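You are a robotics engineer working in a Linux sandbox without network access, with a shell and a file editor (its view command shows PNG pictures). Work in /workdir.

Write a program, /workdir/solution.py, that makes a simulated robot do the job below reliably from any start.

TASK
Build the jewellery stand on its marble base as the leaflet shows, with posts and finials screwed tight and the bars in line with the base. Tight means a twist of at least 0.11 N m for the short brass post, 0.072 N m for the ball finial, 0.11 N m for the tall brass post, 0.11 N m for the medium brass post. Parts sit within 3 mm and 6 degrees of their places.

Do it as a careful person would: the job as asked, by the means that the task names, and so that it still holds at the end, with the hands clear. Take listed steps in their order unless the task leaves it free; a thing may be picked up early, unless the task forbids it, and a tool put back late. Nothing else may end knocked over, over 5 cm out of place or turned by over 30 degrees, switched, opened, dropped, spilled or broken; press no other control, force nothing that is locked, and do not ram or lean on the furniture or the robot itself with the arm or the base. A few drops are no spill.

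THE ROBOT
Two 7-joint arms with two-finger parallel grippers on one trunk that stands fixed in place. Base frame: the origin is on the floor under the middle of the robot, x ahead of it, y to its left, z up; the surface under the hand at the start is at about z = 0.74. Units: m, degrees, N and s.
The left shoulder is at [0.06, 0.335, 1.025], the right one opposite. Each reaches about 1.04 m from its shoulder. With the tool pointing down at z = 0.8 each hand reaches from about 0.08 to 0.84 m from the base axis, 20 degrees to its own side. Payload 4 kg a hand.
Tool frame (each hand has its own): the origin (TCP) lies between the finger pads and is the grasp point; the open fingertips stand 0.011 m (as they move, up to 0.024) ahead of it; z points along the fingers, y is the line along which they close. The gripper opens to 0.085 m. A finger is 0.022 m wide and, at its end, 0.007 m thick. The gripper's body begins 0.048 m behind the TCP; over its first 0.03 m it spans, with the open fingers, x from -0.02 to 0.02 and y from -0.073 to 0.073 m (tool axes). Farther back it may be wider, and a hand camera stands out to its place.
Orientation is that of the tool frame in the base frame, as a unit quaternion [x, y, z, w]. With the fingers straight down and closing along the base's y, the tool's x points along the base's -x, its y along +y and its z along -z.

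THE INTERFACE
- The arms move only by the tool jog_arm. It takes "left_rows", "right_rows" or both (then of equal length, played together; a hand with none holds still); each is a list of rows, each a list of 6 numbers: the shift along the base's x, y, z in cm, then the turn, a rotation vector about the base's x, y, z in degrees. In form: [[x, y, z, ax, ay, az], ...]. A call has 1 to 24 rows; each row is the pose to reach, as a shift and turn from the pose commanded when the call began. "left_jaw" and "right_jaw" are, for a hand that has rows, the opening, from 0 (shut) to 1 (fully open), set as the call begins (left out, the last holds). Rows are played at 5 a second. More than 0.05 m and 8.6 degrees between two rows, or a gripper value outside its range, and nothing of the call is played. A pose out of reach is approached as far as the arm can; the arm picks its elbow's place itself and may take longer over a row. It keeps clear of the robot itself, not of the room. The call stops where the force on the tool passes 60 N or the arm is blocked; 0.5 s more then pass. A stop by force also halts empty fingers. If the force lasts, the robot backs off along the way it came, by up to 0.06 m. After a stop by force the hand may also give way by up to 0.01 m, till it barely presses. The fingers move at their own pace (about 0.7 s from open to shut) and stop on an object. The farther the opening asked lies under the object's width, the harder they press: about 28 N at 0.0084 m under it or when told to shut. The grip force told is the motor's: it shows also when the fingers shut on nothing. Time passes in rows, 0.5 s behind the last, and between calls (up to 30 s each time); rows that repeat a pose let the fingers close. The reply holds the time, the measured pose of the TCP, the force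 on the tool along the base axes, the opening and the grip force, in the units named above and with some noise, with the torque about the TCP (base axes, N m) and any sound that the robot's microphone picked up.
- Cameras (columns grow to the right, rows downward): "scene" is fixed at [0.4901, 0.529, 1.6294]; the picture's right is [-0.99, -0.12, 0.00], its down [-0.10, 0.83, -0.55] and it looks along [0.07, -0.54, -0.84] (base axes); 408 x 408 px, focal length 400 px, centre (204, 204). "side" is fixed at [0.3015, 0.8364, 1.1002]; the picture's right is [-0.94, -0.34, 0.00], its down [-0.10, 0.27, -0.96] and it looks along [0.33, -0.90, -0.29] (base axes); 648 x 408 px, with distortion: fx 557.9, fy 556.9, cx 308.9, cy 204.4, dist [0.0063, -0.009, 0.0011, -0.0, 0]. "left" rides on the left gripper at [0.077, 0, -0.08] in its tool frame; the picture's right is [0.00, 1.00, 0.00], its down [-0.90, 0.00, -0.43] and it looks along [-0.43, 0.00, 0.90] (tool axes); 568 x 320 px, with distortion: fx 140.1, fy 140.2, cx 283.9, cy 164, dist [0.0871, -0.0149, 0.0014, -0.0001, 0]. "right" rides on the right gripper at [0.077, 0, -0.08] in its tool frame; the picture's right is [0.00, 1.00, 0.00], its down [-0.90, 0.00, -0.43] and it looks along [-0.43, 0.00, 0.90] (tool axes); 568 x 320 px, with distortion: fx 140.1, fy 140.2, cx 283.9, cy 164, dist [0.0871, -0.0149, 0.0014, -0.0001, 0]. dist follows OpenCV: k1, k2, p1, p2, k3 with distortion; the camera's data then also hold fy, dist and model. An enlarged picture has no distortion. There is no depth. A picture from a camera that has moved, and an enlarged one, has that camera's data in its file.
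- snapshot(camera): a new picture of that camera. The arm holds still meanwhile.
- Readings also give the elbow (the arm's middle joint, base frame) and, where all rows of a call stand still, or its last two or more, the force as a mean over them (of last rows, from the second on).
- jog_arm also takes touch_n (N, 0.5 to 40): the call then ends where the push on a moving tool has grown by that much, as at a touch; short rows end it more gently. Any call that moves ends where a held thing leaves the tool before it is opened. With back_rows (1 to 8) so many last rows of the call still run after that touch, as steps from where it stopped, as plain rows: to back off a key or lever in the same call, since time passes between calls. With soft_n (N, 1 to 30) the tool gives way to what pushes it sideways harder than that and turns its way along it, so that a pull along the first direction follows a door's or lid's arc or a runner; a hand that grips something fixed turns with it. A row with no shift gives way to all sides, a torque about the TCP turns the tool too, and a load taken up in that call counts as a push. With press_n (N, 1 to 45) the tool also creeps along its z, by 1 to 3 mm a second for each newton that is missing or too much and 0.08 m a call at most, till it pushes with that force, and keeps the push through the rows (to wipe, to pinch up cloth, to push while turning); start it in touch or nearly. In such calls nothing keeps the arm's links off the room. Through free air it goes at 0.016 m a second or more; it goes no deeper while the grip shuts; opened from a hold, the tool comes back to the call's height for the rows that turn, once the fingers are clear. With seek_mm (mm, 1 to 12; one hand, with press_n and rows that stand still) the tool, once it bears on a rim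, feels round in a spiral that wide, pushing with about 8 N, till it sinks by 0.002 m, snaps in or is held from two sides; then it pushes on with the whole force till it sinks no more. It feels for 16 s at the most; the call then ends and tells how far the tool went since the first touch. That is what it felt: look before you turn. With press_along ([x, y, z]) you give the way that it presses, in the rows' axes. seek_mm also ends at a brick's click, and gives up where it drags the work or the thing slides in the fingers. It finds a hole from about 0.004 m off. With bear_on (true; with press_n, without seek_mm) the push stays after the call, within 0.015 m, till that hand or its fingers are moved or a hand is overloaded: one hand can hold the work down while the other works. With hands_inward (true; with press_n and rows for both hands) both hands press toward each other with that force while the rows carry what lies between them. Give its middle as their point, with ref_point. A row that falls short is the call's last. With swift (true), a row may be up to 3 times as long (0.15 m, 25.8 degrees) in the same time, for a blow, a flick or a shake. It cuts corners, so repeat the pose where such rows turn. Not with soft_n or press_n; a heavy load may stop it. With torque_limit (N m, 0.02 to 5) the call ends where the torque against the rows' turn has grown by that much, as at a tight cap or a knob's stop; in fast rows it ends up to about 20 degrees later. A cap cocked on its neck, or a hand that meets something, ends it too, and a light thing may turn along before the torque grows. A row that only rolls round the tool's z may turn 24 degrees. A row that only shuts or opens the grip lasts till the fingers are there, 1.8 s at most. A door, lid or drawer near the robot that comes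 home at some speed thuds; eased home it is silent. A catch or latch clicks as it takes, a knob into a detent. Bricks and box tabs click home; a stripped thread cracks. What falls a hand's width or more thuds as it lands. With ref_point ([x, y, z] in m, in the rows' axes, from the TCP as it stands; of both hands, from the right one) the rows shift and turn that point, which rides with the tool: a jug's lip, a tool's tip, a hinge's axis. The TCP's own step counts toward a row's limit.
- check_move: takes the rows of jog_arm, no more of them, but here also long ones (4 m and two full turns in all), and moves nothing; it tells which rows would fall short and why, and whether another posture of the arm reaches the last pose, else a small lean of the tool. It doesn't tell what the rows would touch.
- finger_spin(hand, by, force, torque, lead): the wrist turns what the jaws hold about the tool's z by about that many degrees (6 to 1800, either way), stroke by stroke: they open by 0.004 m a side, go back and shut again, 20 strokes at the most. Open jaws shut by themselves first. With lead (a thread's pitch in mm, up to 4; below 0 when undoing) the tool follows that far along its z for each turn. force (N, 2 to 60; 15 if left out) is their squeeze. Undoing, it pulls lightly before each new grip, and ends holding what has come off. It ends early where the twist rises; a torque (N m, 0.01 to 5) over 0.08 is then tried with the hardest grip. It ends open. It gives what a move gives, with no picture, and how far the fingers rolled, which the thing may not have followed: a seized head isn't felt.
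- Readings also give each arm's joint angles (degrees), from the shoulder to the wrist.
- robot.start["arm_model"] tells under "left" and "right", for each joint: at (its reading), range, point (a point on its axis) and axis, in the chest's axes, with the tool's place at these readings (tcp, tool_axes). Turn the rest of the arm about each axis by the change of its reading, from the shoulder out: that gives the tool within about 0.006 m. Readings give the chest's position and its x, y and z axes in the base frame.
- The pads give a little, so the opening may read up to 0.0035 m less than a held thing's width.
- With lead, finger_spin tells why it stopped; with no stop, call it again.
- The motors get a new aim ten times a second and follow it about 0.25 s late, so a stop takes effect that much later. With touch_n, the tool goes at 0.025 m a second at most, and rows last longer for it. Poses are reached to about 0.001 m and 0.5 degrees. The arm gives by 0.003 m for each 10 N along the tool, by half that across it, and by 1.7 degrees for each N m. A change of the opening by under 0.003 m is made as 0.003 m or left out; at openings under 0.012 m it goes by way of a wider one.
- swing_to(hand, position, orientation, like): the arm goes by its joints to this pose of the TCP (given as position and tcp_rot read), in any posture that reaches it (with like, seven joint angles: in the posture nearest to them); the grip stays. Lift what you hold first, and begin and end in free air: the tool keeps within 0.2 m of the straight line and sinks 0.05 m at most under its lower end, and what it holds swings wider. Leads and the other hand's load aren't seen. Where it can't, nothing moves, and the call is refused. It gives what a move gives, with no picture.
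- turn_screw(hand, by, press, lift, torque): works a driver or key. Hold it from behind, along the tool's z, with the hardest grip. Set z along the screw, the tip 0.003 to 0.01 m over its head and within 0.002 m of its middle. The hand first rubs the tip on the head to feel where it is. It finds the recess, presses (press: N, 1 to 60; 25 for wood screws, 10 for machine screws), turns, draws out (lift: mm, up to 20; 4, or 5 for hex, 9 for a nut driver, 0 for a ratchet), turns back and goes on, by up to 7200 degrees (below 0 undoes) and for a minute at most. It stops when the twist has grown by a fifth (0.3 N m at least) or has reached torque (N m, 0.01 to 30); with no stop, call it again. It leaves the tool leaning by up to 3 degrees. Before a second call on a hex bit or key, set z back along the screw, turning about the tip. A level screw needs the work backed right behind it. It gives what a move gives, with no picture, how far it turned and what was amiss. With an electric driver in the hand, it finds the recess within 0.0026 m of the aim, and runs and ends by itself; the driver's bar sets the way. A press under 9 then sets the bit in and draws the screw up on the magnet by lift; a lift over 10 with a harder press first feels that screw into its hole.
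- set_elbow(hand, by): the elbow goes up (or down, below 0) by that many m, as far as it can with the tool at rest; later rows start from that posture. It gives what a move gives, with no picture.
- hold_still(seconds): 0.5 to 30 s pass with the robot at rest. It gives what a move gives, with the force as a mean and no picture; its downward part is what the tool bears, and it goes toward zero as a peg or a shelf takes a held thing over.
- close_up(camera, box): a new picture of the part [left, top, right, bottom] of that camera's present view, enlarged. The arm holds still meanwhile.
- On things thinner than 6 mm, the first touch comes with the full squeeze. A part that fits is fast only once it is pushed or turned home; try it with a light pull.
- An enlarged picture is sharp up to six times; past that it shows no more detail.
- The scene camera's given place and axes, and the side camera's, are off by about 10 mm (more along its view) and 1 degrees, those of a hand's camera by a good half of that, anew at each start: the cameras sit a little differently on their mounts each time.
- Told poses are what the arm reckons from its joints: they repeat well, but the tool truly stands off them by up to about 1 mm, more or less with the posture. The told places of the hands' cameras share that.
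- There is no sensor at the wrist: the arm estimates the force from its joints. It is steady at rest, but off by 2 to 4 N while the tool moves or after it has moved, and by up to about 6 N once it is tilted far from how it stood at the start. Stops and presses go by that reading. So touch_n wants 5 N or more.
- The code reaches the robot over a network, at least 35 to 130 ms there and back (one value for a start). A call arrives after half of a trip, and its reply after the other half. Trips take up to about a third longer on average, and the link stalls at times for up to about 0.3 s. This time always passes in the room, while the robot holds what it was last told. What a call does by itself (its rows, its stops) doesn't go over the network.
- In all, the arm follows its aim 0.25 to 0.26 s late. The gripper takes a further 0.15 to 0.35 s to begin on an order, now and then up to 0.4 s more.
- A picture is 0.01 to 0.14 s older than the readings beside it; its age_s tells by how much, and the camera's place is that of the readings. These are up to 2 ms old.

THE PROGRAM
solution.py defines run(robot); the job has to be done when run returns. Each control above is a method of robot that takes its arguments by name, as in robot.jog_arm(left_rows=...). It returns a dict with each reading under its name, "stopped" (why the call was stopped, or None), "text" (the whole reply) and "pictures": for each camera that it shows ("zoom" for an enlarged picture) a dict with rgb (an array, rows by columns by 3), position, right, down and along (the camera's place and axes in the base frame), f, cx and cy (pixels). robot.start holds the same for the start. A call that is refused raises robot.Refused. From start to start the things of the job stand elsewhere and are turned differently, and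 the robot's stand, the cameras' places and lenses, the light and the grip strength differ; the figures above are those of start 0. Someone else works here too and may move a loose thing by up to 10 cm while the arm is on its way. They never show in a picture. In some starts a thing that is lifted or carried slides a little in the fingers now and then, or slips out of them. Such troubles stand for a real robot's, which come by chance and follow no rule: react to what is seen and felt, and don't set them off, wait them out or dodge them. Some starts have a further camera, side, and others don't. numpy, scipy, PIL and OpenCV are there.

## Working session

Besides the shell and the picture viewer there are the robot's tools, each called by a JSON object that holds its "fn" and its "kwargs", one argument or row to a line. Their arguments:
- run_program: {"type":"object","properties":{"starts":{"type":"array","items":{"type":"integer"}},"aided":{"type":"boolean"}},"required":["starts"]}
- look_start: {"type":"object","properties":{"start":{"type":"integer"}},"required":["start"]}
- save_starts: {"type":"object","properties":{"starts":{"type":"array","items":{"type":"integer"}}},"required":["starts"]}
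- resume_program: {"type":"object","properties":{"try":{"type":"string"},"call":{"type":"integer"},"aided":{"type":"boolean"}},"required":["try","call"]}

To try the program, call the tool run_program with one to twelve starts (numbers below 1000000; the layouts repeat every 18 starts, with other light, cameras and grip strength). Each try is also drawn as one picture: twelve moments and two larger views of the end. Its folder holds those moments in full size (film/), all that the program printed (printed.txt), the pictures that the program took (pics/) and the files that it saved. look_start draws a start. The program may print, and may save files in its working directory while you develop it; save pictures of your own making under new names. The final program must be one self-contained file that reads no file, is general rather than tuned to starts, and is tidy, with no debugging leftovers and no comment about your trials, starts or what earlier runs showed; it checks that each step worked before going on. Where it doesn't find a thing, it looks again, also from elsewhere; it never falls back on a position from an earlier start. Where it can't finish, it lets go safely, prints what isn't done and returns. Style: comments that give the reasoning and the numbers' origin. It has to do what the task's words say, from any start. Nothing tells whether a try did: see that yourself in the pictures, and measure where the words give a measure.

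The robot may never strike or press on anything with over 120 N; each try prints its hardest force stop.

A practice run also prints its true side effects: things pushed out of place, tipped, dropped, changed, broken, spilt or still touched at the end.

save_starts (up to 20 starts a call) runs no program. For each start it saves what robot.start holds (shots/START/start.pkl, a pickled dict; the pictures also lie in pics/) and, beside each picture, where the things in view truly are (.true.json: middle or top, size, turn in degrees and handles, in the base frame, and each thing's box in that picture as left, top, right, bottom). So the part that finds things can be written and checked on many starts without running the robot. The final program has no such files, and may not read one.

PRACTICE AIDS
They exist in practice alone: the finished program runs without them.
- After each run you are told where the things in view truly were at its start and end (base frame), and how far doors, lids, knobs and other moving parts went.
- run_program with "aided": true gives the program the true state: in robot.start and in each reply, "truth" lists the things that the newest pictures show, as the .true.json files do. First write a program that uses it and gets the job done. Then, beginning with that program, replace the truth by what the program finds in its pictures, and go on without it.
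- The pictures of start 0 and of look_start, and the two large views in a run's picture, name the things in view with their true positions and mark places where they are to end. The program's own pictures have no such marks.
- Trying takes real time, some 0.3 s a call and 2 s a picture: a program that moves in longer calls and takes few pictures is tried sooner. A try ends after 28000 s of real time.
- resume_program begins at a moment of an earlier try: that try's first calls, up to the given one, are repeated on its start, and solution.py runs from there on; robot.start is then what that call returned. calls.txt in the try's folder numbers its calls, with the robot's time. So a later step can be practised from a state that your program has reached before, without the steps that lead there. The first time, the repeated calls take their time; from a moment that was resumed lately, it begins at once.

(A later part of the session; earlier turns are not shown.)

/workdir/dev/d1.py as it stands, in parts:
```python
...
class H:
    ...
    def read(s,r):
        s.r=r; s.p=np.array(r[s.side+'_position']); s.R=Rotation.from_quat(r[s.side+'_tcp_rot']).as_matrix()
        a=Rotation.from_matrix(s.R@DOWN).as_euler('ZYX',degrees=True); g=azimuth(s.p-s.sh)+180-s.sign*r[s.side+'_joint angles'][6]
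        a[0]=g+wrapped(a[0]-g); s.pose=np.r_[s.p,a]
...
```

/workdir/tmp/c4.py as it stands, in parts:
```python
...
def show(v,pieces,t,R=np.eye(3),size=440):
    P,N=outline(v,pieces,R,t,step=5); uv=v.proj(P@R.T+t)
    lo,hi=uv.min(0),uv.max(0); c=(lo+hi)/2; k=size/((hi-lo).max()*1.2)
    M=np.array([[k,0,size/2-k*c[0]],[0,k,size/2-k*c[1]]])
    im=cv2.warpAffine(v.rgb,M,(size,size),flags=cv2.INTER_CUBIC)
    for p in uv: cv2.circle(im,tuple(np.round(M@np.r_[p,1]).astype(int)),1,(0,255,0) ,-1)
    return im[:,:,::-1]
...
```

```bash
cd /workdir && cat > src/p0_head.py <<'EOF'
"""Builds the jewellery stand with two arms and their hand cameras."""
from itertools import product

import cv2
import numpy as np
from scipy import ndimage
from scipy.optimize import least_squares
from scipy.spatial import ConvexHull
from scipy.spatial.transform import Rotation

MM = 0.001
UP = np.array([0.0, 0.0, 1.0])
DOWN = np.diag([-1.0, 1.0, -1.0])  # the tool's axes with the fingers straight down
TABLE = 0.74


class Trouble(Exception):
    """A step did not work; the message says what was seen or felt."""


def turned(axes, degrees):
    return Rotation.from_euler(axes, degrees, degrees=True).as_matrix()


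def length(vectors):
    return np.linalg.norm(vectors, axis=-1)


def unit(vectors):
    return vectors / length(vectors)[..., None]


def azimuth(vectors):
    return np.degrees(np.arctan2(vectors[..., 1], vectors[..., 0]))


def wrapped(degrees, period=360):
    return (degrees + period / 2) % period - period / 2


def grid(centre, half, step):
    """Points over a level rectangle; rows run along x and columns along y."""
    x, y = (middle + np.arange(-reach, reach + step / 2, step) for middle, reach in zip(centre, half))
    return np.stack(np.broadcast_arrays(x[:, None], y, centre[2]), -1)


EOF
cat > src/p1_things.py <<'EOF'
# ---------------------------------------------------------------------------------------------
# The things. Their sizes are those of the kit, in mm; their places come from the pictures alone.
# ---------------------------------------------------------------------------------------------

def lathe(*profile, y=0):
    """The corners of a round, convex piece with these (radius, height) pairs."""
    around = turned("z", np.arange(0, 360, 11.25)[:, None])[:, :, 0]
    return np.vstack([radius * around + [0, y, height] for radius, height in profile]) * MM


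def block(x, y, z):
    """The corners of a box with these (from, to) pairs."""
    return np.array(list(product(x, y, z))) * MM


def edge_points(hull):
    """Points along the creases of a convex hull, at most 4 mm apart."""
    for face, neighbours, plane in zip(hull.simplices, hull.neighbors, hull.equations):
        for corner, neighbour in enumerate(neighbours):
            if plane[:3] @ hull.equations[neighbour, :3] < 0.999:
                a, b = hull.points[np.delete(face, corner)]
                yield np.linspace(a, b, int(length(b - a) / (4 * MM)) + 2)


class Shape:
    """A form of convex pieces, with its origin in the middle of its underside and z up.

    trim: pieces of another colour than the rest.  lying: its tilts at rest on its side.
    width: where it is gripped.  tips: the least height of the fingertips over its underside.
    waist: the least height of the pads' point of contact.  bite: that point's way from the tips.
    """

    def __init__(self, *pieces, trim=(), lying=(), width=0, tips=2, waist=0, bite=14):
        self.pieces, self.trim, self.lying = pieces, trim, lying
        self.width, self.tips, self.waist, self.bite = width * MM, tips * MM, waist * MM, bite * MM
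        hulls = [ConvexHull(piece) for piece in (*pieces, *trim)]
        self.planes = [np.unique(hull.equations.round(6), axis=0) for hull in hulls]
        points = np.vstack([run for hull in hulls for run in edge_points(hull)])
        self.cloud = points[np.unique((points / (4 * MM)).round(), axis=0, return_index=True)[1]]
        self.low, self.high = points.min(0), points.max(0)
        self.middle, self.height = (self.low + self.high) / 2, self.high[2]

    def gap(self, points, pieces=None):
        """How far points lie outside the form, or its first few pieces; below zero inside."""
        return np.min([(points @ planes[:, :3].T + planes[:, 3]).max(-1) for planes in self.planes[:pieces]], 0)


def post_shape(shaft):
    return Shape(lathe((8, 0), (8, shaft - 1), (7, shaft)), lathe((3, shaft), (3, shaft + 20), (2, shaft + 21)),
                 lying=(90,), width=16, waist=shaft - 12)


def tray_shape(x, y):
    """Only a tray's rim can be in the way; it stands 11 mm over the table."""
    return Shape(*(block((side * x, side * (x - 3)), (-y, y), (0, 11)) for side in (-1, 1)),
                 *(block((-x, x), (side * y, side * (y - 3)), (0, 11)) for side in (-1, 1)))


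BALL = [(11 * np.sin(angle), 13 - 11 * np.cos(angle)) for angle in np.linspace(0.5, 3.1, 12)]
COLLAR = Shape(lathe((16, 0), (16, 8.5), (14.5, 10)), width=32)
POSTS = {"short": post_shape(60), "tall": post_shape(130), "medium": post_shape(95)}  # from left to right
BAR = Shape(block((-9, 9), (-49, 49), (0, 14)), trim=[lathe((3, 14), (3, 20), y=y) for y in (-43, 43)], width=18)
FINIAL = Shape(lathe(*BALL), lathe((8, 0), (8, 5)), lying=(76.6,), width=22, waist=13, bite=6)
CONE = Shape(lathe((13, 0), (13, 18), (3.5, 55), (2, 56)), lying=(104.4,), width=26, tips=2.5)
POT = Shape(lathe((24, 0), (24, 26)), lying=(90,), width=48, tips=10)
LID = Shape(lathe((23.5, 6), (23.5, 10)), lathe((19, 0), (19, 6)), trim=[lathe((7, 10), (7, 26))], width=14, tips=12)
STUD = Shape(lathe((3, 0), (3, 16.5), (2, 17.5)))
PEG = Shape(lathe((3, 0), (3, 13), (2, 14)))
RING = Shape(lathe((28.5, 0), (28.5, 7)))
SPIGOT_END = Shape(lathe((3, 0), (3, 6), (2, 7)))  # what shows of a post above its bar
MARBLE = Shape(block((-70, 70), (-135, 135), (-20, 0)))
TRAYS = {"blue": tray_shape(125, 95), "dark": tray_shape(150, 95)}
# The leaflet is an A3 board that leans back by 30 degrees on a wedge.
LEAFLET = Shape(np.vstack([block((0, 150), (-210, 210), (0,)), block((150,), (-210, 210), (260,))]))

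# On the marble, from its middle (x away from the robot, y to the left), from left to right.
STUDS = np.array([[39, 107.5, 0], [39, 0, 0], [39, -107.5, 0]]) * MM
PEGS = np.array([[-39, 105.4, 0], [-39, 58.1, 0], [-39, 10.8, 0]]) * MM
RING_PLACE = np.array([-39, -80.5, 0]) * MM
MARBLE_TOP = TABLE + 20 * MM
LEVELS = TABLE + np.array([0, 5, 11, 20]) * MM  # the table, a tray's floor, its rails, the marble


class Thing:
    """A shape at a place: foot is the middle of its underside, turn holds its axes."""

    def __init__(self, name, shape, colour, foot=None, turn=np.eye(3)):
        self.name, self.shape, self.colour, self.foot, self.turn = name, shape, colour, foot, turn

    def copy(self):
        return Thing(self.name, self.shape, self.colour, self.foot, self.turn)

    def placed(self, points):
        return points @ self.turn.T + self.foot

    def gap(self, points):
        return self.shape.gap((points - self.foot) @ self.turn)

    @property
    def middle(self):
        return self.placed(self.shape.middle)

    @property
    def bottom(self):
        return self.placed(self.shape.cloud)[:, 2].min()

    @property
    def top(self):
        return self.placed(self.shape.cloud)[:, 2].max()

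    @property
    def upright(self):
        return self.turn[2, 2] > 0.9

    @property
    def yaw(self):
        return azimuth(self.turn[:, 1]) - 90

    def hulls(self):
        return [self.placed(piece) for piece in (*self.shape.pieces, *self.shape.trim)]


EOF
cat > src/p2_vision.py <<'EOF'
# ---------------------------------------------------------------------------------------------
# Seeing
# ---------------------------------------------------------------------------------------------

# Typical tones of the materials (see tones), taken against the white of the marble.
PALETTE = {
    "brass": [(1.15, 0.32, -1.0), (0.7, 0.22, -1.0), (0.35, 0.14, -1.6), (0.6, 0.2, 0.0)],
    "walnut": [(0.6, -0.04, -0.9)],
    "pink": [(0.3, -0.28, -0.6), (0.15, -0.16, 0.1)],
    "teal": [(-1.05, 0.5, -1.1), (-0.65, 0.33, -1.1)],
    "cream": [(0.27, 0.06, -0.3), (0.2, 0.05, 0.2)],
    "table": [(-0.03, 0.12, -0.3), (-0.03, 0.12, -1.0)],
    "white": [(0.0, 0.0, 0.0), (0.03, 0.0, -0.7)],
    "dark": [(-0.05, -0.02, -1.35)],
    "blue": [(-0.58, -0.09, -0.9)],
}
TONE_WEIGHTS = np.float32([1, 2.5, 0.2])  # the green axis spreads least, brightness goes with the light


def tones(rgb):
    """Red against blue, green against both, and brightness, as logarithms: shade barely moves the first two."""
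    red, green, blue = np.moveaxis(np.log(cv2.GaussianBlur(rgb.astype(np.float32), (0, 0), 0.8) + 8), 2, 0)
    return np.dstack([red - blue, green - (red + blue) / 2, (red + green + blue) / 3])


class Camera:
    """What calibrate() learns of a hand's camera."""

    def __init__(self):
        self.offset = np.zeros(7)  # shift and turn on its mount, in its own axes; the arm's error in height
        self.white = np.float32([0, 0, 5.3])  # the marble's tones


class View:
    """An enlarged picture; blinds are the convex pieces of the hand that are in it."""

    def __init__(self, camera, picture, blinds=()):
        self.camera, self.rgb, self.blinds = camera, picture["rgb"], blinds
        self.told_place = np.array(picture["position"])
        told_axes = np.array([picture["right"], picture["down"], picture["along"]]).T
        self.told_axes = Rotation.from_matrix(told_axes).as_matrix()
        self.focal = picture["f"]
        self.centre = np.array([picture["cx"], picture["cy"]]) - 0.5  # OpenCV counts from a pixel's middle
        self.correct(camera.offset)

    def correct(self, offset):
        self.place = self.told_place + self.told_axes @ offset[:3] + UP * offset[6]
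        self.axes = self.told_axes @ Rotation.from_rotvec(offset[3:6]).as_matrix()

    def tones(self):
        return tones(self.rgb) - self.camera.white

    def materials(self):
        """For each material, the picture of where it shows."""
        seen = self.tones()
        far = np.array([np.min([length((seen - np.float32(tone)) * TONE_WEIGHTS) for tone in typical], 0)
                        for typical in PALETTE.values()])
        return {name: np.float32(far.argmin(0) == index) for index, name in enumerate(PALETTE)}

    def pixels(self, points):
        local = (points - self.place) @ self.axes
        return local[..., :2] / np.maximum(local[..., 2:], 5 * MM) * self.focal + self.centre

    def on_level(self, pixels, height):
        rays = (pixels - self.centre) / self.focal @ self.axes[:, :2].T + self.axes[:, 2]
        return self.place + rays * (height - self.place[2]) / rays[..., 2:]

    def sample(self, image, points):
        """The image laid out on a level grid of points."""
        rows, columns = np.array(points.shape[:2]) - 1
        corners = np.array([[0, 0], [columns, 0], [0, rows], [columns, rows]])
        local = (points[corners[:, 1], corners[:, 0]] - self.place) @ self.axes
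        steps = np.array([(local[1] - local[0]) / columns, (local[2] - local[0]) / rows, local[0]]).T
        lens = np.array([[self.focal, 0, self.centre[0]], [0, self.focal, self.centre[1]], [0, 0, 1]])
        flat = cv2.warpPerspective(image, lens @ steps, (columns + 1, rows + 1),
                                   flags=cv2.INTER_LINEAR | cv2.WARP_INVERSE_MAP)
        flat[(points - self.place) @ self.axes[:, 2] < 0] = 0
        return flat

    def cover(self, hulls):
        """The picture of where convex pieces show."""
        mask = np.zeros(self.rgb.shape[:2], np.uint8)
        for hull in hulls:
            cv2.fillConvexPoly(mask, cv2.convexHull(self.pixels(hull).round().astype(np.int32)), 1)
        return mask

    def hidden(self, hulls=()):
        """The picture of what the hand and other pieces hide, with a margin."""
        return cv2.dilate(self.cover([*self.blinds, *hulls]), np.ones((7, 7), np.uint8))


def shares(views, images, points):
    """The mean over the views of their images, on a level grid; the last channel tells where there is a view."""
    total = sum(view.sample(image, points) for view, image in zip(views, images))
    return total / np.maximum(total[..., -1:], 0.9)


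def with_seen(view, layers):
    """Layers of a view stacked with the mask of what it sees, for shares()."""
    return np.dstack([*layers, np.ones(view.rgb.shape[:2])]).astype(np.float32) * (1 - view.hidden())[..., None]


def best_rectangle(inside, outside, points, half):
    """The middle and turn of the rectangle that best holds one map and is ringed by another, and its score (0 to 2)."""
    step = points[1, 0, 0] - points[0, 0, 0]
    kernel = grid((0, 0, 0), [step * np.ceil((np.hypot(*half) + 0.015) / step)] * 2, step)
    found = []
    for yaw in range(-40, 41):
        beyond = (np.abs(kernel @ turned("z", yaw))[..., :2] - half).max(-1)
        bands = [(beyond <= 0) & (beyond > -0.03), (beyond > 0) & (beyond < 0.015)]
        score = sum(cv2.filter2D(image, -1, band / band.sum(), borderType=cv2.BORDER_CONSTANT)
                    for image, band in zip((inside, outside), bands))
        best = np.unravel_index(score.argmax(), score.shape)
        found.append((points[best], turned("z", yaw), score[best]))
    return max(found, key=lambda rectangle: rectangle[2])


def find_marble(views):
    """The marble is the pale, colourless rectangle; the table's own tone stands in for a white balance."""
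    images = []
    for view in views:
        seen = view.tones()
        table = np.median(seen[(seen[..., 1] > 0.05) & (seen[..., 2] > -1)], 0)
        redder, greener, brighter = np.moveaxis(seen - table, 2, 0)
        images.append(with_seen(view, [(np.abs(redder) < 0.25) & (greener < -0.07) & (brighter > -0.4)]))
    points = grid((0.6, 0, MARBLE_TOP), (0.3, 0.45), 2 * MM)
    pale = shares(views, images, points)[..., 0]
    foot, turn, score = best_rectangle(pale, 1 - pale, points, MARBLE.high[:2])
    return Thing("marble", MARBLE, "white", foot, turn) if score > 1.35 else None


def find_fixtures(views):
    """The trays and the leaflet, which the hands have to keep clear of."""
    names = ["blue", "dark", "white", "table"]
    images = [with_seen(view, [materials[name] for name in names])
              for view in views for materials in [view.materials()]]
    points = grid((0.66, 0, TABLE + 5 * MM), (0.34, 0.65), 2 * MM)
    blue, dark, white, table, seen = np.moveaxis(shares(views, images, points), 2, 0)
    found = []
    for name, share in (("blue", blue), ("dark", dark)):
        middle, turn, score = best_rectangle(share, table, points, TRAYS[name].high[:2])
        if score > 1.1:
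            found.append(Thing("tray", TRAYS[name], name, np.r_[middle[:2], TABLE], turn))
    # Of the leaflet only the front edge and the ends show against the table.
    middle, turn, score = best_rectangle(white + dark, table, points, (0.03, LEAFLET.high[1]))
    if score > 0.9:
        found.append(Thing("leaflet", LEAFLET, "white", np.r_[(middle - 0.03 * turn[:, 0])[:2], TABLE], turn))
    return found


def match_veins(views, marble, step, reach):
    """Rows of (view, other view, pixel in one, pixel in the other) that show the same bit of the marble's veins."""
    half = 16
    local = grid((0, 0, 0), (0.09, 0.155), step)
    points = marble.placed(local)
    maps = []
    for view in views:
        top = view.sample(view.tones() + 9, points) - 9
        usable = (np.abs(local[..., :2]) < MARBLE.high[:2] - 4 * MM).all(-1) & (top[..., 2] > -1.1)
        usable &= np.abs(top[..., :2]).max(-1) < 0.3  # the brass pins stand off the plane
        veins = cv2.GaussianBlur(top[..., 2], (0, 0), 1.2) - cv2.GaussianBlur(top[..., 2], (0, 0), 6)
        maps.append((veins, ndimage.minimum_filter(usable, 2 * half + 3, mode="constant")))
    matches = []
    for a, (veins, usable) in enumerate(maps):
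        corners = cv2.goodFeaturesToTrack(veins, 25, 0.05, half, mask=usable.astype(np.uint8), blockSize=15)
        corners = [] if corners is None else corners[:, 0, ::-1].astype(int)
        for (row, column), (b, (other, also_usable)) in product(corners, enumerate(maps)):
            patch = veins[row - half:row + half + 1, column - half:column + half + 1]
            top, left = max(row - half - reach, 0), max(column - half - reach, 0)
            window = other[top:row + half + reach + 1, left:column + half + reach + 1]
            score = cv2.matchTemplate(window, patch, cv2.TM_CCOEFF_NORMED)
            i, j = np.unravel_index(score.argmax(), score.shape)
            there = (top + i + half, left + j + half)
            peaked = score[i, j] > 0.8 and 0 < i < score.shape[0] - 1 and 0 < j < score.shape[1] - 1
            if a != b and peaked and also_usable[there]:
                finer = [(p - r) / (2 * (p + r - 2 * q)) for p, q, r in (score[i - 1:i + 2, j], score[i, j - 1:j + 2])]
                point = points[there] + marble.turn[:, :2] @ finer * step
                matches.append((a, b, *views[a].pixels(points[row, column]), *views[b].pixels(point)))
    return np.array(matches)


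def calibrate(camera, views, marble):
    """Sets the camera's offset so that views from all round agree on the veins; returns what is left over, in mm."""
    def apart(offset):
        gaps = np.zeros((len(matches), 3))
        for index, view in enumerate(views):
            view.correct(offset)
            first, second = matches[:, 0] == index, matches[:, 1] == index
            gaps[first] += view.on_level(matches[first, 2:4], MARBLE_TOP)
            gaps[second] -= view.on_level(matches[second, 4:6], MARBLE_TOP)
        return np.r_[gaps[:, :2].ravel(), offset[6]] / MM

    for step, reach in ((0.8 * MM, 30), (0.4 * MM, 8), (0.4 * MM, 4)):
        matches = match_veins(views, marble, step, reach)
        if len(matches) < 30:
            return np.inf
        camera.offset = least_squares(apart, camera.offset, loss="soft_l1", f_scale=0.3, x_scale=MM).x
        left_over = np.median(np.abs(apart(camera.offset)))
    points = grid(marble.foot, (0.05, 0.11), 2 * MM)
    seen = np.vstack([view.sample(tones(view.rgb), points) for view in views])
    camera.white = np.median(seen[seen[..., 2] > 4.2], 0)
    return left_over


def outline(view, thing, hidden):
    """Points on the thing's outline that the view shows, with the outline's outward normals in the picture."""
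    points, normals = [], []
    for piece in map(thing.placed, thing.shape.pieces):
        pixels = view.pixels(piece)
        ring = cv2.convexHull(pixels.astype(np.float32), returnPoints=False)[:, 0]
        ring = np.r_[ring, ring[0]]
        sides = np.diff(pixels[ring], axis=0)
        way = np.r_[0, np.cumsum(length(sides))]
        at = np.arange(0.5, way[-1], max(2.5, way[-1] / 200))
        points.append(np.array([np.interp(at, way, values) for values in piece[ring].T]).T)
        normals.append(unit(sides[np.searchsorted(way, at) - 1, ::-1] * [1, -1]))
    points, normals = np.vstack(points), np.vstack(normals)
    blocked = np.pad((hidden | view.cover(thing.hulls()))[3:-3, 3:-3], 3, constant_values=1)
    column, row = np.clip(view.pixels(points) + 2.5 * normals, 0, np.array(blocked.shape[::-1]) - 1).round().astype(int).T
    shown = blocked[row, column] == 0
    return points[shown], normals[shown]


def find_edges(seen, pixels, normals, colour, reach):
    """How far out along each normal the colour gives way to what lies beyond it; NaN where it does not."""
    steps = np.arange(-2 * reach - 6, 2 * reach + 7) / 2
    lines = (pixels[:, None] + normals[:, None] * steps[:, None]).astype(np.float32)
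    profile = cv2.remap(seen, lines[..., 0], lines[..., 1], cv2.INTER_LINEAR, borderMode=cv2.BORDER_REPLICATE)
    profile = profile[..., :2] * TONE_WEIGHTS[:2]
    beyond = profile[:, -4:].mean(1, keepdims=True)
    toward = np.float32(PALETTE[colour][0][:2]) * TONE_WEIGHTS[:2] - beyond
    contrast = length(toward) + 1e-6
    # Part of the contrast counts in full: brass mirrors what is round it and so is dull at its sides.
    inside = np.clip(((profile - beyond) * toward).sum(-1) / contrast / np.minimum(0.8 * contrast, 0.45), 0, 1)
    rise = ndimage.correlate1d(inside, np.r_[1:7, 0, -6:0] / 21, axis=1)[:, 6:-6]
    best = (rise * np.exp(-0.25 * (steps[6:-6] / reach) ** 2)).argmax(1)
    return np.where((rise.max(1) > 0.3) & (contrast[:, 0] > 0.15), steps[6:-6][best], np.nan)


def shifts(*ways):
    return [np.r_[way, 0, 0, 0] for way in ways]


def turns(*ways):
    return [np.r_[0, 0, 0, way] for way in ways]


def fit(thing, views, freedom, others=(), reaches=(5, 3, 1.5, 1)):
    """Moves the thing till its outline lies on the edges in the views.

    freedom lists the ways in which it may move (shifts, and turns about its middle), each as large
    as its likely error; reaches are the search widths of the rounds, in mm.
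    Returns for each view how many points of the outline it confirms, and how many it shows.
    """
    def moved(amounts):
        change = amounts @ freedom
        turn = Rotation.from_rotvec(change[3:]).as_matrix() @ start.turn
        return start.middle + change[:3] - turn @ thing.shape.middle, turn

    def misfit(amounts):
        thing.foot, thing.turn = moved(amounts)
        return np.concatenate([(view.pixels(thing.placed(local)) * normals).sum(1) - edges
                               for view, (local, normals, edges) in zip(views, sightings)] + [amounts / 2])

    start, freedom, amounts = thing.copy(), np.array(freedom), np.zeros(len(freedom))
    seen, hidden, scales = [], [], []
    for view in views:
        far = length(thing.middle - view.place)
        nearer = [hull for other in others if length(other.middle - view.place) < far for hull in other.hulls()]
        seen.append(view.tones())
        hidden.append(view.hidden(nearer))
        scales.append(view.focal * MM / max((thing.middle - view.place) @ view.axes[:, 2], 0.05))
    for reach in reaches:
        sightings, shown = [], []
        for view, image, mask, scale in zip(views, seen, hidden, scales):
            points, normals = outline(view, thing, mask)
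            pixels = view.pixels(points)
            out = find_edges(image, pixels, normals, thing.colour, 2 + round(reach * scale)) if len(points) else pixels[:, 0]
            found = np.isfinite(out)
            sightings.append((((points - thing.foot) @ thing.turn)[found], normals[found],
                              ((pixels * normals).sum(1) + out)[found]))
            shown.append(len(points))
        amounts = least_squares(misfit, amounts, loss="cauchy", f_scale=max(1, reach * max(scales) / 4)).x
        errors = misfit(amounts)
    errors = np.split(np.abs(errors), np.cumsum([len(edges) for _, _, edges in sightings]))
    return np.array([(error < 1.2 + 0.3 * scale).sum() for error, scale in zip(errors, scales)]), np.array(shown)


def fit_at_rest(thing, views, others=(), reaches=(5, 3, 1.5, 1)):
    """Fits a loose thing, then sets it on the level nearest to that fit. Returns as fit() does."""
    freedom = shifts([5 * MM, 0, 0], [0, 5 * MM, 0])
    if thing.shape is BAR or not thing.upright:
        freedom += turns(0.2 * UP)
    fit(thing, views, freedom + shifts(4 * MM * UP), others, reaches)
    drops = thing.bottom - LEVELS
    thing.foot = thing.foot - UP * drops[np.abs(drops).argmin()]
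    return fit(thing, views, freedom, others, (2, 1, 1))


def guesses(part):
    """The ways in which a part can rest, each with points inside it and in a shell round it, from its middle."""
    shape = part.shape
    step = 3 * MM
    points = np.stack(np.meshgrid(*(np.arange(-n, n + 1) * step for n in
                                    ((shape.high - shape.low) / 2 / step + 3).astype(int))), -1).reshape(-1, 3)
    gap = shape.gap(points + shape.middle, len(shape.pieces))
    choose = np.random.default_rng(0).permutation
    for tilt in (0, *shape.lying):
        for yaw in range(0, 360, 15) if tilt else range(-90, 90, 10) if shape is BAR else [0]:
            turn = turned("ZY", [yaw, tilt])
            height = -((shape.cloud - shape.middle) @ turn[2]).min()
            beside = (gap > 3 * MM) & (gap < 7 * MM) & (points @ turn[2] > 2 * MM - height)
            yield turn, height, choose(points[gap < -MM])[:150] @ turn.T, choose(points[beside])[:250] @ turn.T


def find_parts(views, parts, others):
    """Things like these parts that show in the views, best first, leaving out what the others account for.

    Each point in space gets the share of the views that show a colour there; a part is where its
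    own space is full of its colour and the shell round it is not.
    """
    step, level_step = 2 * MM, 4 * MM
    colours = sorted({part.colour for part in parts})
    points = grid((0.62, 0, TABLE), (0.3, 0.65), step)
    materials = [view.materials() for view in views]
    spaces = {}
    for colour in colours:
        images = [with_seen(view, [shown[colour]]) for view, shown in zip(views, materials)]
        tallest = max(part.shape.height for part in parts if part.colour == colour)
        spaces[colour] = np.dstack([shares(views, images, points + UP * height)[..., 0]
                                    for height in np.arange(0, tallest + 0.035, level_step)])
    offers = []
    for part in {(part.shape, part.colour): part for part in parts}.values():
        space = spaces[part.colour]
        last = np.array(space.shape) - 1
        cells = np.argwhere(space.max(2) > 0.5)
        for (turn, height, inside, shell), floor in product(guesses(part), LEVELS[[1, 3]]):
            middle = floor + height - TABLE
            kept = cells[space[cells[:, 0], cells[:, 1], round(middle / level_step)] > 0.1]
            means = []
            for offsets in (inside, shell):
                steps = ((offsets + UP * middle) / [step, step, level_step]).round().astype(int)
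                x, y = (np.clip(kept[:, axis, None] + steps[:, axis], 0, last[axis]) for axis in (0, 1))
                means.append(space[x, y, np.clip(steps[:, 2], 0, last[2])].mean(1))
            scores = means[0] - means[1]
            offers += [(score, part, points[tuple(cell)] + UP * middle, turn)
                       for score, cell in zip(scores[scores > 0.2], kept[scores > 0.2])]
    offers.sort(key=lambda offer: -offer[0])
    middles = np.array([offer[2] for offer in offers]).reshape(-1, 3)
    free = np.ones(len(offers), bool)
    for other in others:
        free &= other.gap(middles) > 4 * MM
    found = []
    for index, (score, part, middle, turn) in enumerate(offers):
        alike = [sum(each.shape is part.shape and each.colour == part.colour for each in group) for group in (found, parts)]
        if not free[index] or alike[0] == alike[1]:
            continue
        thing = Thing(part.name, part.shape, part.colour, middle - turn @ part.shape.middle, turn)
        confirmed, shown = fit_at_rest(thing, views, [*others, *found])
        thing.dbg = (score, confirmed.sum() / max(shown.sum(), 1))
        if confirmed.sum() > 0.4 * shown.sum():
            found.append(thing)
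            free &= thing.gap(middles) > 6 * MM
        else:
            free &= (length(middles - middle) > 0.015) | np.array([offer[1] is not part for offer in offers])
    return found


EOF
cat > dev/v5.py <<'EOF'
import sys,glob,pickle,time
for f in ('p0_head','p1_things','p2_vision'): exec(open(f'src/{f}.py').read())
np.set_printoptions(precision=4,suppress=True,linewidth=200)
def kit():
    P=[Thing('collar',COLLAR,'brass') for _ in range(3)]+[Thing(n,s,'brass') for n,s in POSTS.items()]+[Thing('bar',BAR,'walnut') for _ in range(3)]+[Thing('finial',FINIAL,'brass') for _ in range(3)]
    return P+[Thing(c+' cone',CONE,c) for c in ('pink','teal','cream')]+[Thing('pot',POT,'pink'),Thing('lid',LID,'pink')]
for f in sorted(glob.glob('runs/019_start%s/log.pkl'%(sys.argv[1] if len(sys.argv)>1 else '*'))):
    LOG=pickle.load(open(f,'rb'))[:-1]; cams=dict(left=Camera(),right=Camera())
    def views(tag,side=None): return [View(cams[e['side']],e['pic'],[block((-11,11),(s*42,s*58),(-30,11))@e['R'].T+e['p'] for s in (-1,1)]) for e in LOG if e['tag']==tag and side in (None,e['side'])]
    t=time.time(); marble=find_marble(views('survey')); print(f,marble.foot,marble.yaw,end=' ')
    print([calibrate(cams[s],views('calib',s),marble).round(2) for s in cams],round(time.time()-t,1))
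    V=views('survey'); t=time.time(); fx=find_fixtures(V); print([(t.name,t.foot[:2].round(3).tolist(),round(t.yaw)) for t in fx],round(time.time()-t,1))
    pins=[Thing('pin',s,'brass',marble.placed(p)) for s,ps in ((STUD,STUDS),(PEG,PEGS),(RING,[RING_PLACE])) for p in ps]
    t=time.time(); F=find_parts(V,kit(),pins); print(len(F),round(time.time()-t,1))
    T=[t for e in LOG for t in e['truth']]
    o=[]
    for th in F:
        tr=min(T,key=lambda t:np.linalg.norm(t['centre']-th.middle)); e=(th.middle-tr['centre'])*1000
        ok=th.name.split()[-1] in tr['name'] and np.abs(e).max()<2.2
        o.append(f"{th.name}:{th.dbg[0]:.2f}/{th.dbg[1]:.2f}"+('' if ok else f" !!{tr['name']}{e.round(1)}"))
    print('  ',' '.join(o))
EOF
python3 dev/v5.py
```

```text
runs/019_start10/log.pkl [ 0.62  -0.094  0.76 ] -1.0 [np.float64(0.09), np.float64(0.13)] 5.2
[('tray', [0.662, 0.182], -9), ('tray', [0.666, -0.372], -1), ('leaflet', [0.534, -0.148], -4)] 6.5
16 21.7
   finial:0.76/0.64 !!ball finial[ 2.5  0.1 -1.3] finial:0.76/0.61 !!ball finial[ -7.  -59.4  -1.3] finial:0.74/0.59 collar:0.74/0.78 collar:0.74/0.77 collar:0.73/0.67 teal cone:0.70/0.64 cream cone:0.69/0.66 pink cone:0.68/0.60 pot:0.65/0.73 !!trinket pot[-2.7 -2.4  0. ] bar:0.62/0.66 bar:0.62/0.57 bar:0.57/0.65 tall:0.52/0.77 !!tall brass post[2.2 0.1 0.5] medium:0.46/0.59 short:0.46/0.56 !!short brass post[ 3.3 -0.1  0.5]
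runs/019_start19/log.pkl [0.566 0.01  0.76 ] -1.0 [np.float64(0.07), np.float64(0.16)] 4.3
[('tray', [0.598, 0.278], -4), ('tray', [0.62, -0.27], 1), ('leaflet', [0.768, 0.05], 3)] 6.1
17 20.9
   collar:0.70/0.65 !!brass collar[-2.5 -0.5  0. ] collar:0.70/0.73 !!brass collar[ 1.1 -1.5  6. ] finial:0.66/0.76 !!ball finial[-0.1 -0.8  4.7] collar:0.66/0.69 teal cone:0.65/0.49 finial:0.65/0.69 !!ball finial[-0.1 -0.4  4.7] bar:0.64/0.60 cream cone:0.63/0.49 finial:0.63/0.61 !!ball finial[ -4.7 -61.    4.7] pot:0.63/0.45 pink cone:0.63/0.50 bar:0.61/0.58 bar:0.53/0.58 short:0.47/0.70 !!short brass post[0.7 0.6 6.5] medium:0.45/0.78 !!medium brass post[0.3 0.9 6. ] tall:0.45/0.72 !!tall brass post[0.  0.5 6.5] lid:0.34/0.40
runs/019_start23/log.pkl [0.57  0.012 0.76 ] 2.0 [np.float64(0.11), np.float64(0.09)] 4.9
[('tray', [0.616, 0.292], -3), ('tray', [0.62, -0.27], 1), ('leaflet', [0.48, -0.046], -4)] 8.4
17 20.7
   collar:0.74/0.70 !!brass collar[ 0.3 -1.1  6. ] collar:0.74/0.67 collar:0.73/0.72 finial:0.71/0.72 finial:0.71/0.76 !!ball finial[ -4.4 -61.1  -0. ] finial:0.70/0.77 cream cone:0.69/0.58 teal cone:0.67/0.51 bar:0.64/0.66 pink cone:0.64/0.53 pot:0.64/0.57 bar:0.63/0.65 bar:0.57/0.57 tall:0.45/0.78 short:0.45/0.66 !!short brass post[-0.9 -1.5  6.5] medium:0.44/0.69 !!medium brass post[-0.8 -1.9  6. ] lid:0.34/0.42 !!trinket pot lid[-3.2  0.3  0. ]
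runs/019_start27/log.pkl [0.62 0.06 0.76] -1.0 [np.float64(0.07), np.float64(0.11)] 4.4
[('tray', [0.652, 0.332], -6), ('tray', [0.668, -0.22], 1), ('leaflet', [0.532, 0.0], -4)] 7.4
17 22.0
   collar:0.75/0.84 collar:0.74/0.82 collar:0.71/0.79 finial:0.68/0.72 teal cone:0.68/0.60 finial:0.67/0.71 !!ball finial[ -5.6 -59.2  -1.3] finial:0.67/0.73 cream cone:0.63/0.51 pink cone:0.62/0.51 bar:0.60/0.54 bar:0.59/0.53 pot:0.59/0.57 bar:0.59/0.56 tall:0.57/0.77 medium:0.45/0.82 short:0.44/0.73 lid:0.36/0.43 !!trinket pot lid[ 0.3  0.7 -5. ]
runs/019_start33/log.pkl [ 0.626 -0.086  0.76 ] 1.0 [np.float64(0.12), np.float64(0.19)] 5.1
[('tray', [0.668, 0.184], 1), ('tray', [0.658, -0.372], 0), ('leaflet', [0.638, -0.151], -1)] 9.2
17 21.4
   collar:0.74/0.78 collar:0.74/0.70 collar:0.73/0.76 finial:0.73/0.65 !!ball finial[  1.5 -61.   -1.3] finial:0.71/0.63 finial:0.71/0.66 cream cone:0.70/0.67 teal cone:0.68/0.58 pink cone:0.66/0.53 bar:0.63/0.61 bar:0.63/0.55 pot:0.62/0.68 bar:0.62/0.64 medium:0.48/0.89 short:0.47/0.76 tall:0.47/0.88 !!tall brass post[-0.4 -3.3  0.5] lid:0.31/0.46 !!trinket pot lid[-1.1 -1.4 -5. ]
runs/019_start38/log.pkl [0.572 0.008 0.76 ] 1.0 [np.float64(0.23), np.float64(0.11)] 4.8
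[('tray', [0.616, 0.284], -1), ('tray', [0.62, -0.27], 1), ('leaflet', [0.48, -0.05], -4)] 7.8
17 22.4
   collar:0.75/0.79 collar:0.74/0.75 collar:0.73/0.80 finial:0.68/0.66 finial:0.67/0.67 !!ball finial[ -1.7 -61.1  -1.3] teal cone:0.67/0.52 finial:0.66/0.65 cream cone:0.65/0.97 pink cone:0.64/0.46 !!ring cone[ 0.2 -0.   6. ] bar:0.64/0.59 bar:0.64/0.60 pot:0.63/0.55 bar:0.60/0.64 tall:0.47/0.77 medium:0.43/0.73 short:0.41/0.65 lid:0.32/0.44 !!trinket pot lid[-1.1  2.4  0. ]
runs/019_start47/log.pkl [0.572 0.106 0.76 ] -1.0 [np.float64(0.08), np.float64(0.09)] 4.8
[('tray', [0.62, 0.394], -4), ('tray', [0.62, -0.17], 1), ('leaflet', [0.48, 0.054], -4)] 6.9
17 25.4
   collar:0.74/0.72 collar:0.74/0.76 collar:0.73/0.81 teal cone:0.67/0.49 bar:0.64/0.55 pink cone:0.63/0.48 !!ring cone[-0.7  0.7  6. ] pot:0.62/0.47 bar:0.62/0.55 cream cone:0.61/0.49 !!ring cone[-0.8  0.7  6. ] bar:0.61/0.53 finial:0.61/0.75 finial:0.60/0.71 !!ball finial[ -2.8 -60.2  -1.3] finial:0.59/0.61 medium:0.56/0.69 tall:0.43/0.73 !!tall brass post[ 1.9 -2.7  6.5] short:0.42/0.61 !!short brass post[ 2.3 -0.9  6.5] lid:0.34/0.45 !!trinket pot lid[-2.7 -1.6  0. ]
runs/019_start7/log.pkl [0.572 0.008 0.76 ] 1.0 [np.float64(0.21), np.float64(0.1)] 5.6
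[('tray', [0.608, 0.282], -3), ('tray', [0.62, -0.27], 1), ('leaflet', [0.48, -0.044], -4)] 8.5
17 26.4
   finial:0.77/0.70 finial:0.77/0.62 !!ball finial[ -3.9 -60.2  -1.3] collar:0.76/0.79 finial:0.75/0.73 collar:0.74/0.80 collar:0.73/0.84 teal cone:0.65/0.87 pot:0.59/0.59 !!trinket pot[-0.  -2.4  0. ] pink cone:0.54/0.48 cream cone:0.54/0.50 medium:0.46/0.85 short:0.44/0.65 tall:0.44/0.86 bar:0.41/0.41 !!walnut bar[ 0.5 -0.1  9. ] bar:0.40/0.42 !!walnut bar[ 2.7 -3.8  9. ] bar:0.40/0.41 !!walnut bar[1.7 1.5 9. ] lid:0.30/0.42 !!trinket pot lid[-0.3 -0.4 -5. ]
```

```bash
cd /workdir && python3 - <<'EOF'
s=open('src/p2_vision.py').read()
old=s[s.index("def find_edges("):s.index("def shifts(")]
new='''def find_edges(seen, pixels, normals, colour, reach):
    """How far out along each normal the colour gives way to what lies beyond it; NaN where it does not.

    seen holds the tones and the plain colours of the picture.
    """
    if not len(pixels):
        return np.zeros(0)
    steps = np.arange(-2 * reach - 8, 2 * reach + 9) / 2
    lines = (pixels[:, None] + normals[:, None] * steps[:, None]).astype(np.float32)
    profile, plain = (cv2.remap(image, lines[..., 0], lines[..., 1], cv2.INTER_CUBIC, borderMode=cv2.BORDER_REPLICATE)
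                      for image in seen)
    profile = profile[..., :2] * TONE_WEIGHTS[:2]
    beyond = profile[:, -4:].mean(1, keepdims=True)
    toward = np.float32(PALETTE[colour][0][:2]) * TONE_WEIGHTS[:2] - beyond
    contrast = length(toward) + 1e-6
    # Part of the contrast counts in full: brass mirrors what is round it and so is dull at its sides.
    inside = np.clip(((profile - beyond) * toward).sum(-1) / contrast / np.minimum(0.8 * contrast, 0.45), 0, 1)
    rise = ndimage.correlate1d(inside, np.r_[1:7, 0, -6:0] / 21, axis=1, mode="nearest")
    rough = steps[(rise * np.exp(-0.25 * (steps / reach) ** 2)).argmax(1)]
    # Blur carries a bright colour outward, so the edge itself is the steepest step close by.
    slope = length(ndimage.correlate1d(plain, [1, 1, 0, -1, -1], axis=1, mode="nearest"))
    fine = steps[(slope * np.exp(-((steps + 0.5 - rough[:, None]) / 3) ** 2)).argmax(1)]
    return np.where((rise.max(1) > 0.3) & (contrast[:, 0] > 0.15), fine, np.nan)


'''
s=s.replace(old,new)
s=s.replace("seen.append(view.tones())\n        hidden","seen.append((view.tones(), np.float32(view.rgb)))\n        hidden")
s=s.replace(" if len(points) else pixels[:, 0]","")
s=s.replace("def find_fixtures(views):","def find_fixtures(views, marble):")
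s=s.replace("best_rectangle(white + dark, table, points,","best_rectangle((white + dark) * (marble.gap(points) > 0.1), table, points,")
open('src/p2_vision.py','w').write(s)
s=open('dev/v5.py').read()
s=s.replace("find_fixtures(V)","find_fixtures(V,marble)").replace("np.abs(e).max()<2.2","(np.abs(e).max()<3 or np.abs(e[1])>55)")
s+='''
    if len(sys.argv)>2:
        ims=[]
        for v in [V[i] for i in eval(sys.argv[2])]:
            im=cv2.resize(v.rgb,None,fx=3,fy=3,interpolation=cv2.INTER_CUBIC)
            for th in F:
                p,n=outline(v,th,v.hidden())
                for q in v.pixels(p): cv2.circle(im,tuple(np.round(q*3+1).astype(int)),1,(0,255,0),-1)
            ims.append(im[:,450:1300,::-1])
        cv2.imwrite('tmp/a.png',np.hstack(ims))
'''
open('dev/v5.py','w').write(s)
EOF
python3 dev/v5.py '*' | sed 's/np.float64//g'; python3 dev/v5.py 7 '[1,7]' >/dev/null
```

```text
runs/019_start10/log.pkl [ 0.62  -0.094  0.76 ] -1.0 [(0.09), (0.13)] 4.6
[('tray', [0.662, 0.182], -9), ('tray', [0.666, -0.372], -1), ('leaflet', [0.528, -0.462], 37)] 8.2
17 22.2
   finial:0.76/0.53 finial:0.76/0.57 finial:0.74/0.52 collar:0.74/0.72 collar:0.74/0.67 collar:0.73/0.56 teal cone:0.70/0.78 cream cone:0.69/0.83 pink cone:0.68/0.88 pot:0.65/0.67 bar:0.62/0.60 bar:0.62/0.58 bar:0.57/0.42 tall:0.52/0.75 medium:0.46/0.63 short:0.46/0.62 lid:0.37/0.78
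runs/019_start19/log.pkl [0.566 0.01  0.76 ] -1.0 [(0.07), (0.16)] 4.8
[('tray', [0.598, 0.278], -4), ('tray', [0.62, -0.27], 1), ('leaflet', [0.768, 0.05], 3)] 6.5
17 21.3
   collar:0.70/0.65 collar:0.70/0.77 finial:0.66/0.70 collar:0.66/0.67 teal cone:0.65/0.58 finial:0.65/0.59 bar:0.64/0.71 cream cone:0.63/0.68 finial:0.63/0.45 pot:0.63/0.68 pink cone:0.63/0.73 bar:0.61/0.52 bar:0.53/0.73 short:0.47/0.72 medium:0.45/0.82 tall:0.45/0.70 lid:0.34/0.58
runs/019_start23/log.pkl [0.57  0.012 0.76 ] 2.0 [(0.11), (0.09)] 4.6
[('tray', [0.616, 0.292], -3), ('tray', [0.62, -0.27], 1), ('leaflet', [0.714, -0.383], 1)] 7.9
17 20.1
   collar:0.74/0.78 collar:0.74/0.74 collar:0.73/0.74 finial:0.71/0.72 finial:0.71/0.68 finial:0.70/0.77 cream cone:0.69/0.95 teal cone:0.67/0.91 bar:0.64/0.93 pink cone:0.64/0.98 pot:0.64/0.89 bar:0.63/0.73 bar:0.57/0.88 tall:0.45/0.80 short:0.45/0.82 medium:0.44/0.85 lid:0.34/0.88
runs/019_start27/log.pkl [0.62 0.06 0.76] -1.0 [(0.07), (0.11)] 4.4
[('tray', [0.652, 0.332], -6), ('tray', [0.668, -0.22], 1), ('leaflet', [0.466, 0.452], -23)] 6.5
17 21.3
   collar:0.75/0.76 collar:0.74/0.76 collar:0.71/0.81 finial:0.68/0.58 teal cone:0.68/0.70 finial:0.67/0.60 finial:0.67/0.57 cream cone:0.63/0.78 pink cone:0.62/0.92 bar:0.60/0.71 bar:0.59/0.69 pot:0.59/0.71 bar:0.59/0.59 tall:0.57/0.82 medium:0.45/0.91 short:0.44/0.85 lid:0.36/0.72
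runs/019_start33/log.pkl [ 0.626 -0.086  0.76 ] 1.0 [(0.12), (0.19)] 4.8
[('tray', [0.668, 0.184], 1), ('tray', [0.658, -0.372], 0), ('leaflet', [0.531, -0.467], 39)] 7.4
17 21.4
   collar:0.74/0.80 collar:0.74/0.78 collar:0.73/0.81 finial:0.73/0.62 finial:0.71/0.63 finial:0.71/0.71 cream cone:0.70/0.98 teal cone:0.68/0.94 pink cone:0.66/0.93 bar:0.63/0.90 bar:0.63/0.92 pot:0.62/0.90 bar:0.62/0.76 medium:0.48/0.89 short:0.47/0.88 tall:0.47/0.90 lid:0.31/0.86
runs/019_start38/log.pkl [0.572 0.008 0.76 ] 1.0 [(0.23), (0.11)] 4.8
[('tray', [0.616, 0.284], -1), ('tray', [0.62, -0.27], 1), ('leaflet', [0.774, 0.008], 3)] 7.9
17 21.8
   collar:0.75/0.79 collar:0.74/0.75 collar:0.73/0.82 finial:0.68/0.64 finial:0.67/0.66 teal cone:0.67/0.99 finial:0.66/0.62 cream cone:0.65/0.93 pink cone:0.64/0.98 bar:0.64/0.83 bar:0.64/0.91 pot:0.63/0.88 bar:0.60/0.91 tall:0.47/0.83 medium:0.43/0.77 short:0.41/0.79 lid:0.32/0.91
runs/019_start47/log.pkl [0.572 0.106 0.76 ] -1.0 [(0.08), (0.09)] 4.8
[('tray', [0.62, 0.394], -4), ('tray', [0.62, -0.17], 1), ('leaflet', [0.762, 0.164], 0)] 6.9
17 23.7
   collar:0.74/0.73 collar:0.74/0.76 collar:0.73/0.78 teal cone:0.67/0.94 bar:0.64/0.80 pink cone:0.63/0.78 pot:0.62/0.63 bar:0.62/0.72 cream cone:0.61/0.87 bar:0.61/0.81 finial:0.61/0.63 finial:0.60/0.56 finial:0.59/0.57 medium:0.56/0.75 tall:0.43/0.74 !!tall brass post[ 1.8 -2.3  6.5] short:0.42/0.64 lid:0.34/0.75
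runs/019_start7/log.pkl [0.572 0.008 0.76 ] 1.0 [(0.21), (0.1)] 4.7
[('tray', [0.608, 0.282], -3), ('tray', [0.62, -0.27], 1), ('leaflet', [0.77, 0.01], 4)] 7.1
17 21.7
   finial:0.77/0.69 finial:0.77/0.64 collar:0.76/0.86 finial:0.75/0.67 collar:0.74/0.79 collar:0.73/0.84 teal cone:0.65/0.87 pot:0.59/0.61 bar:0.59/0.72 bar:0.59/0.78 bar:0.57/0.78 pink cone:0.54/0.66 cream cone:0.54/0.74 medium:0.46/0.92 short:0.44/0.85 tall:0.44/0.91 lid:0.30/0.77
```

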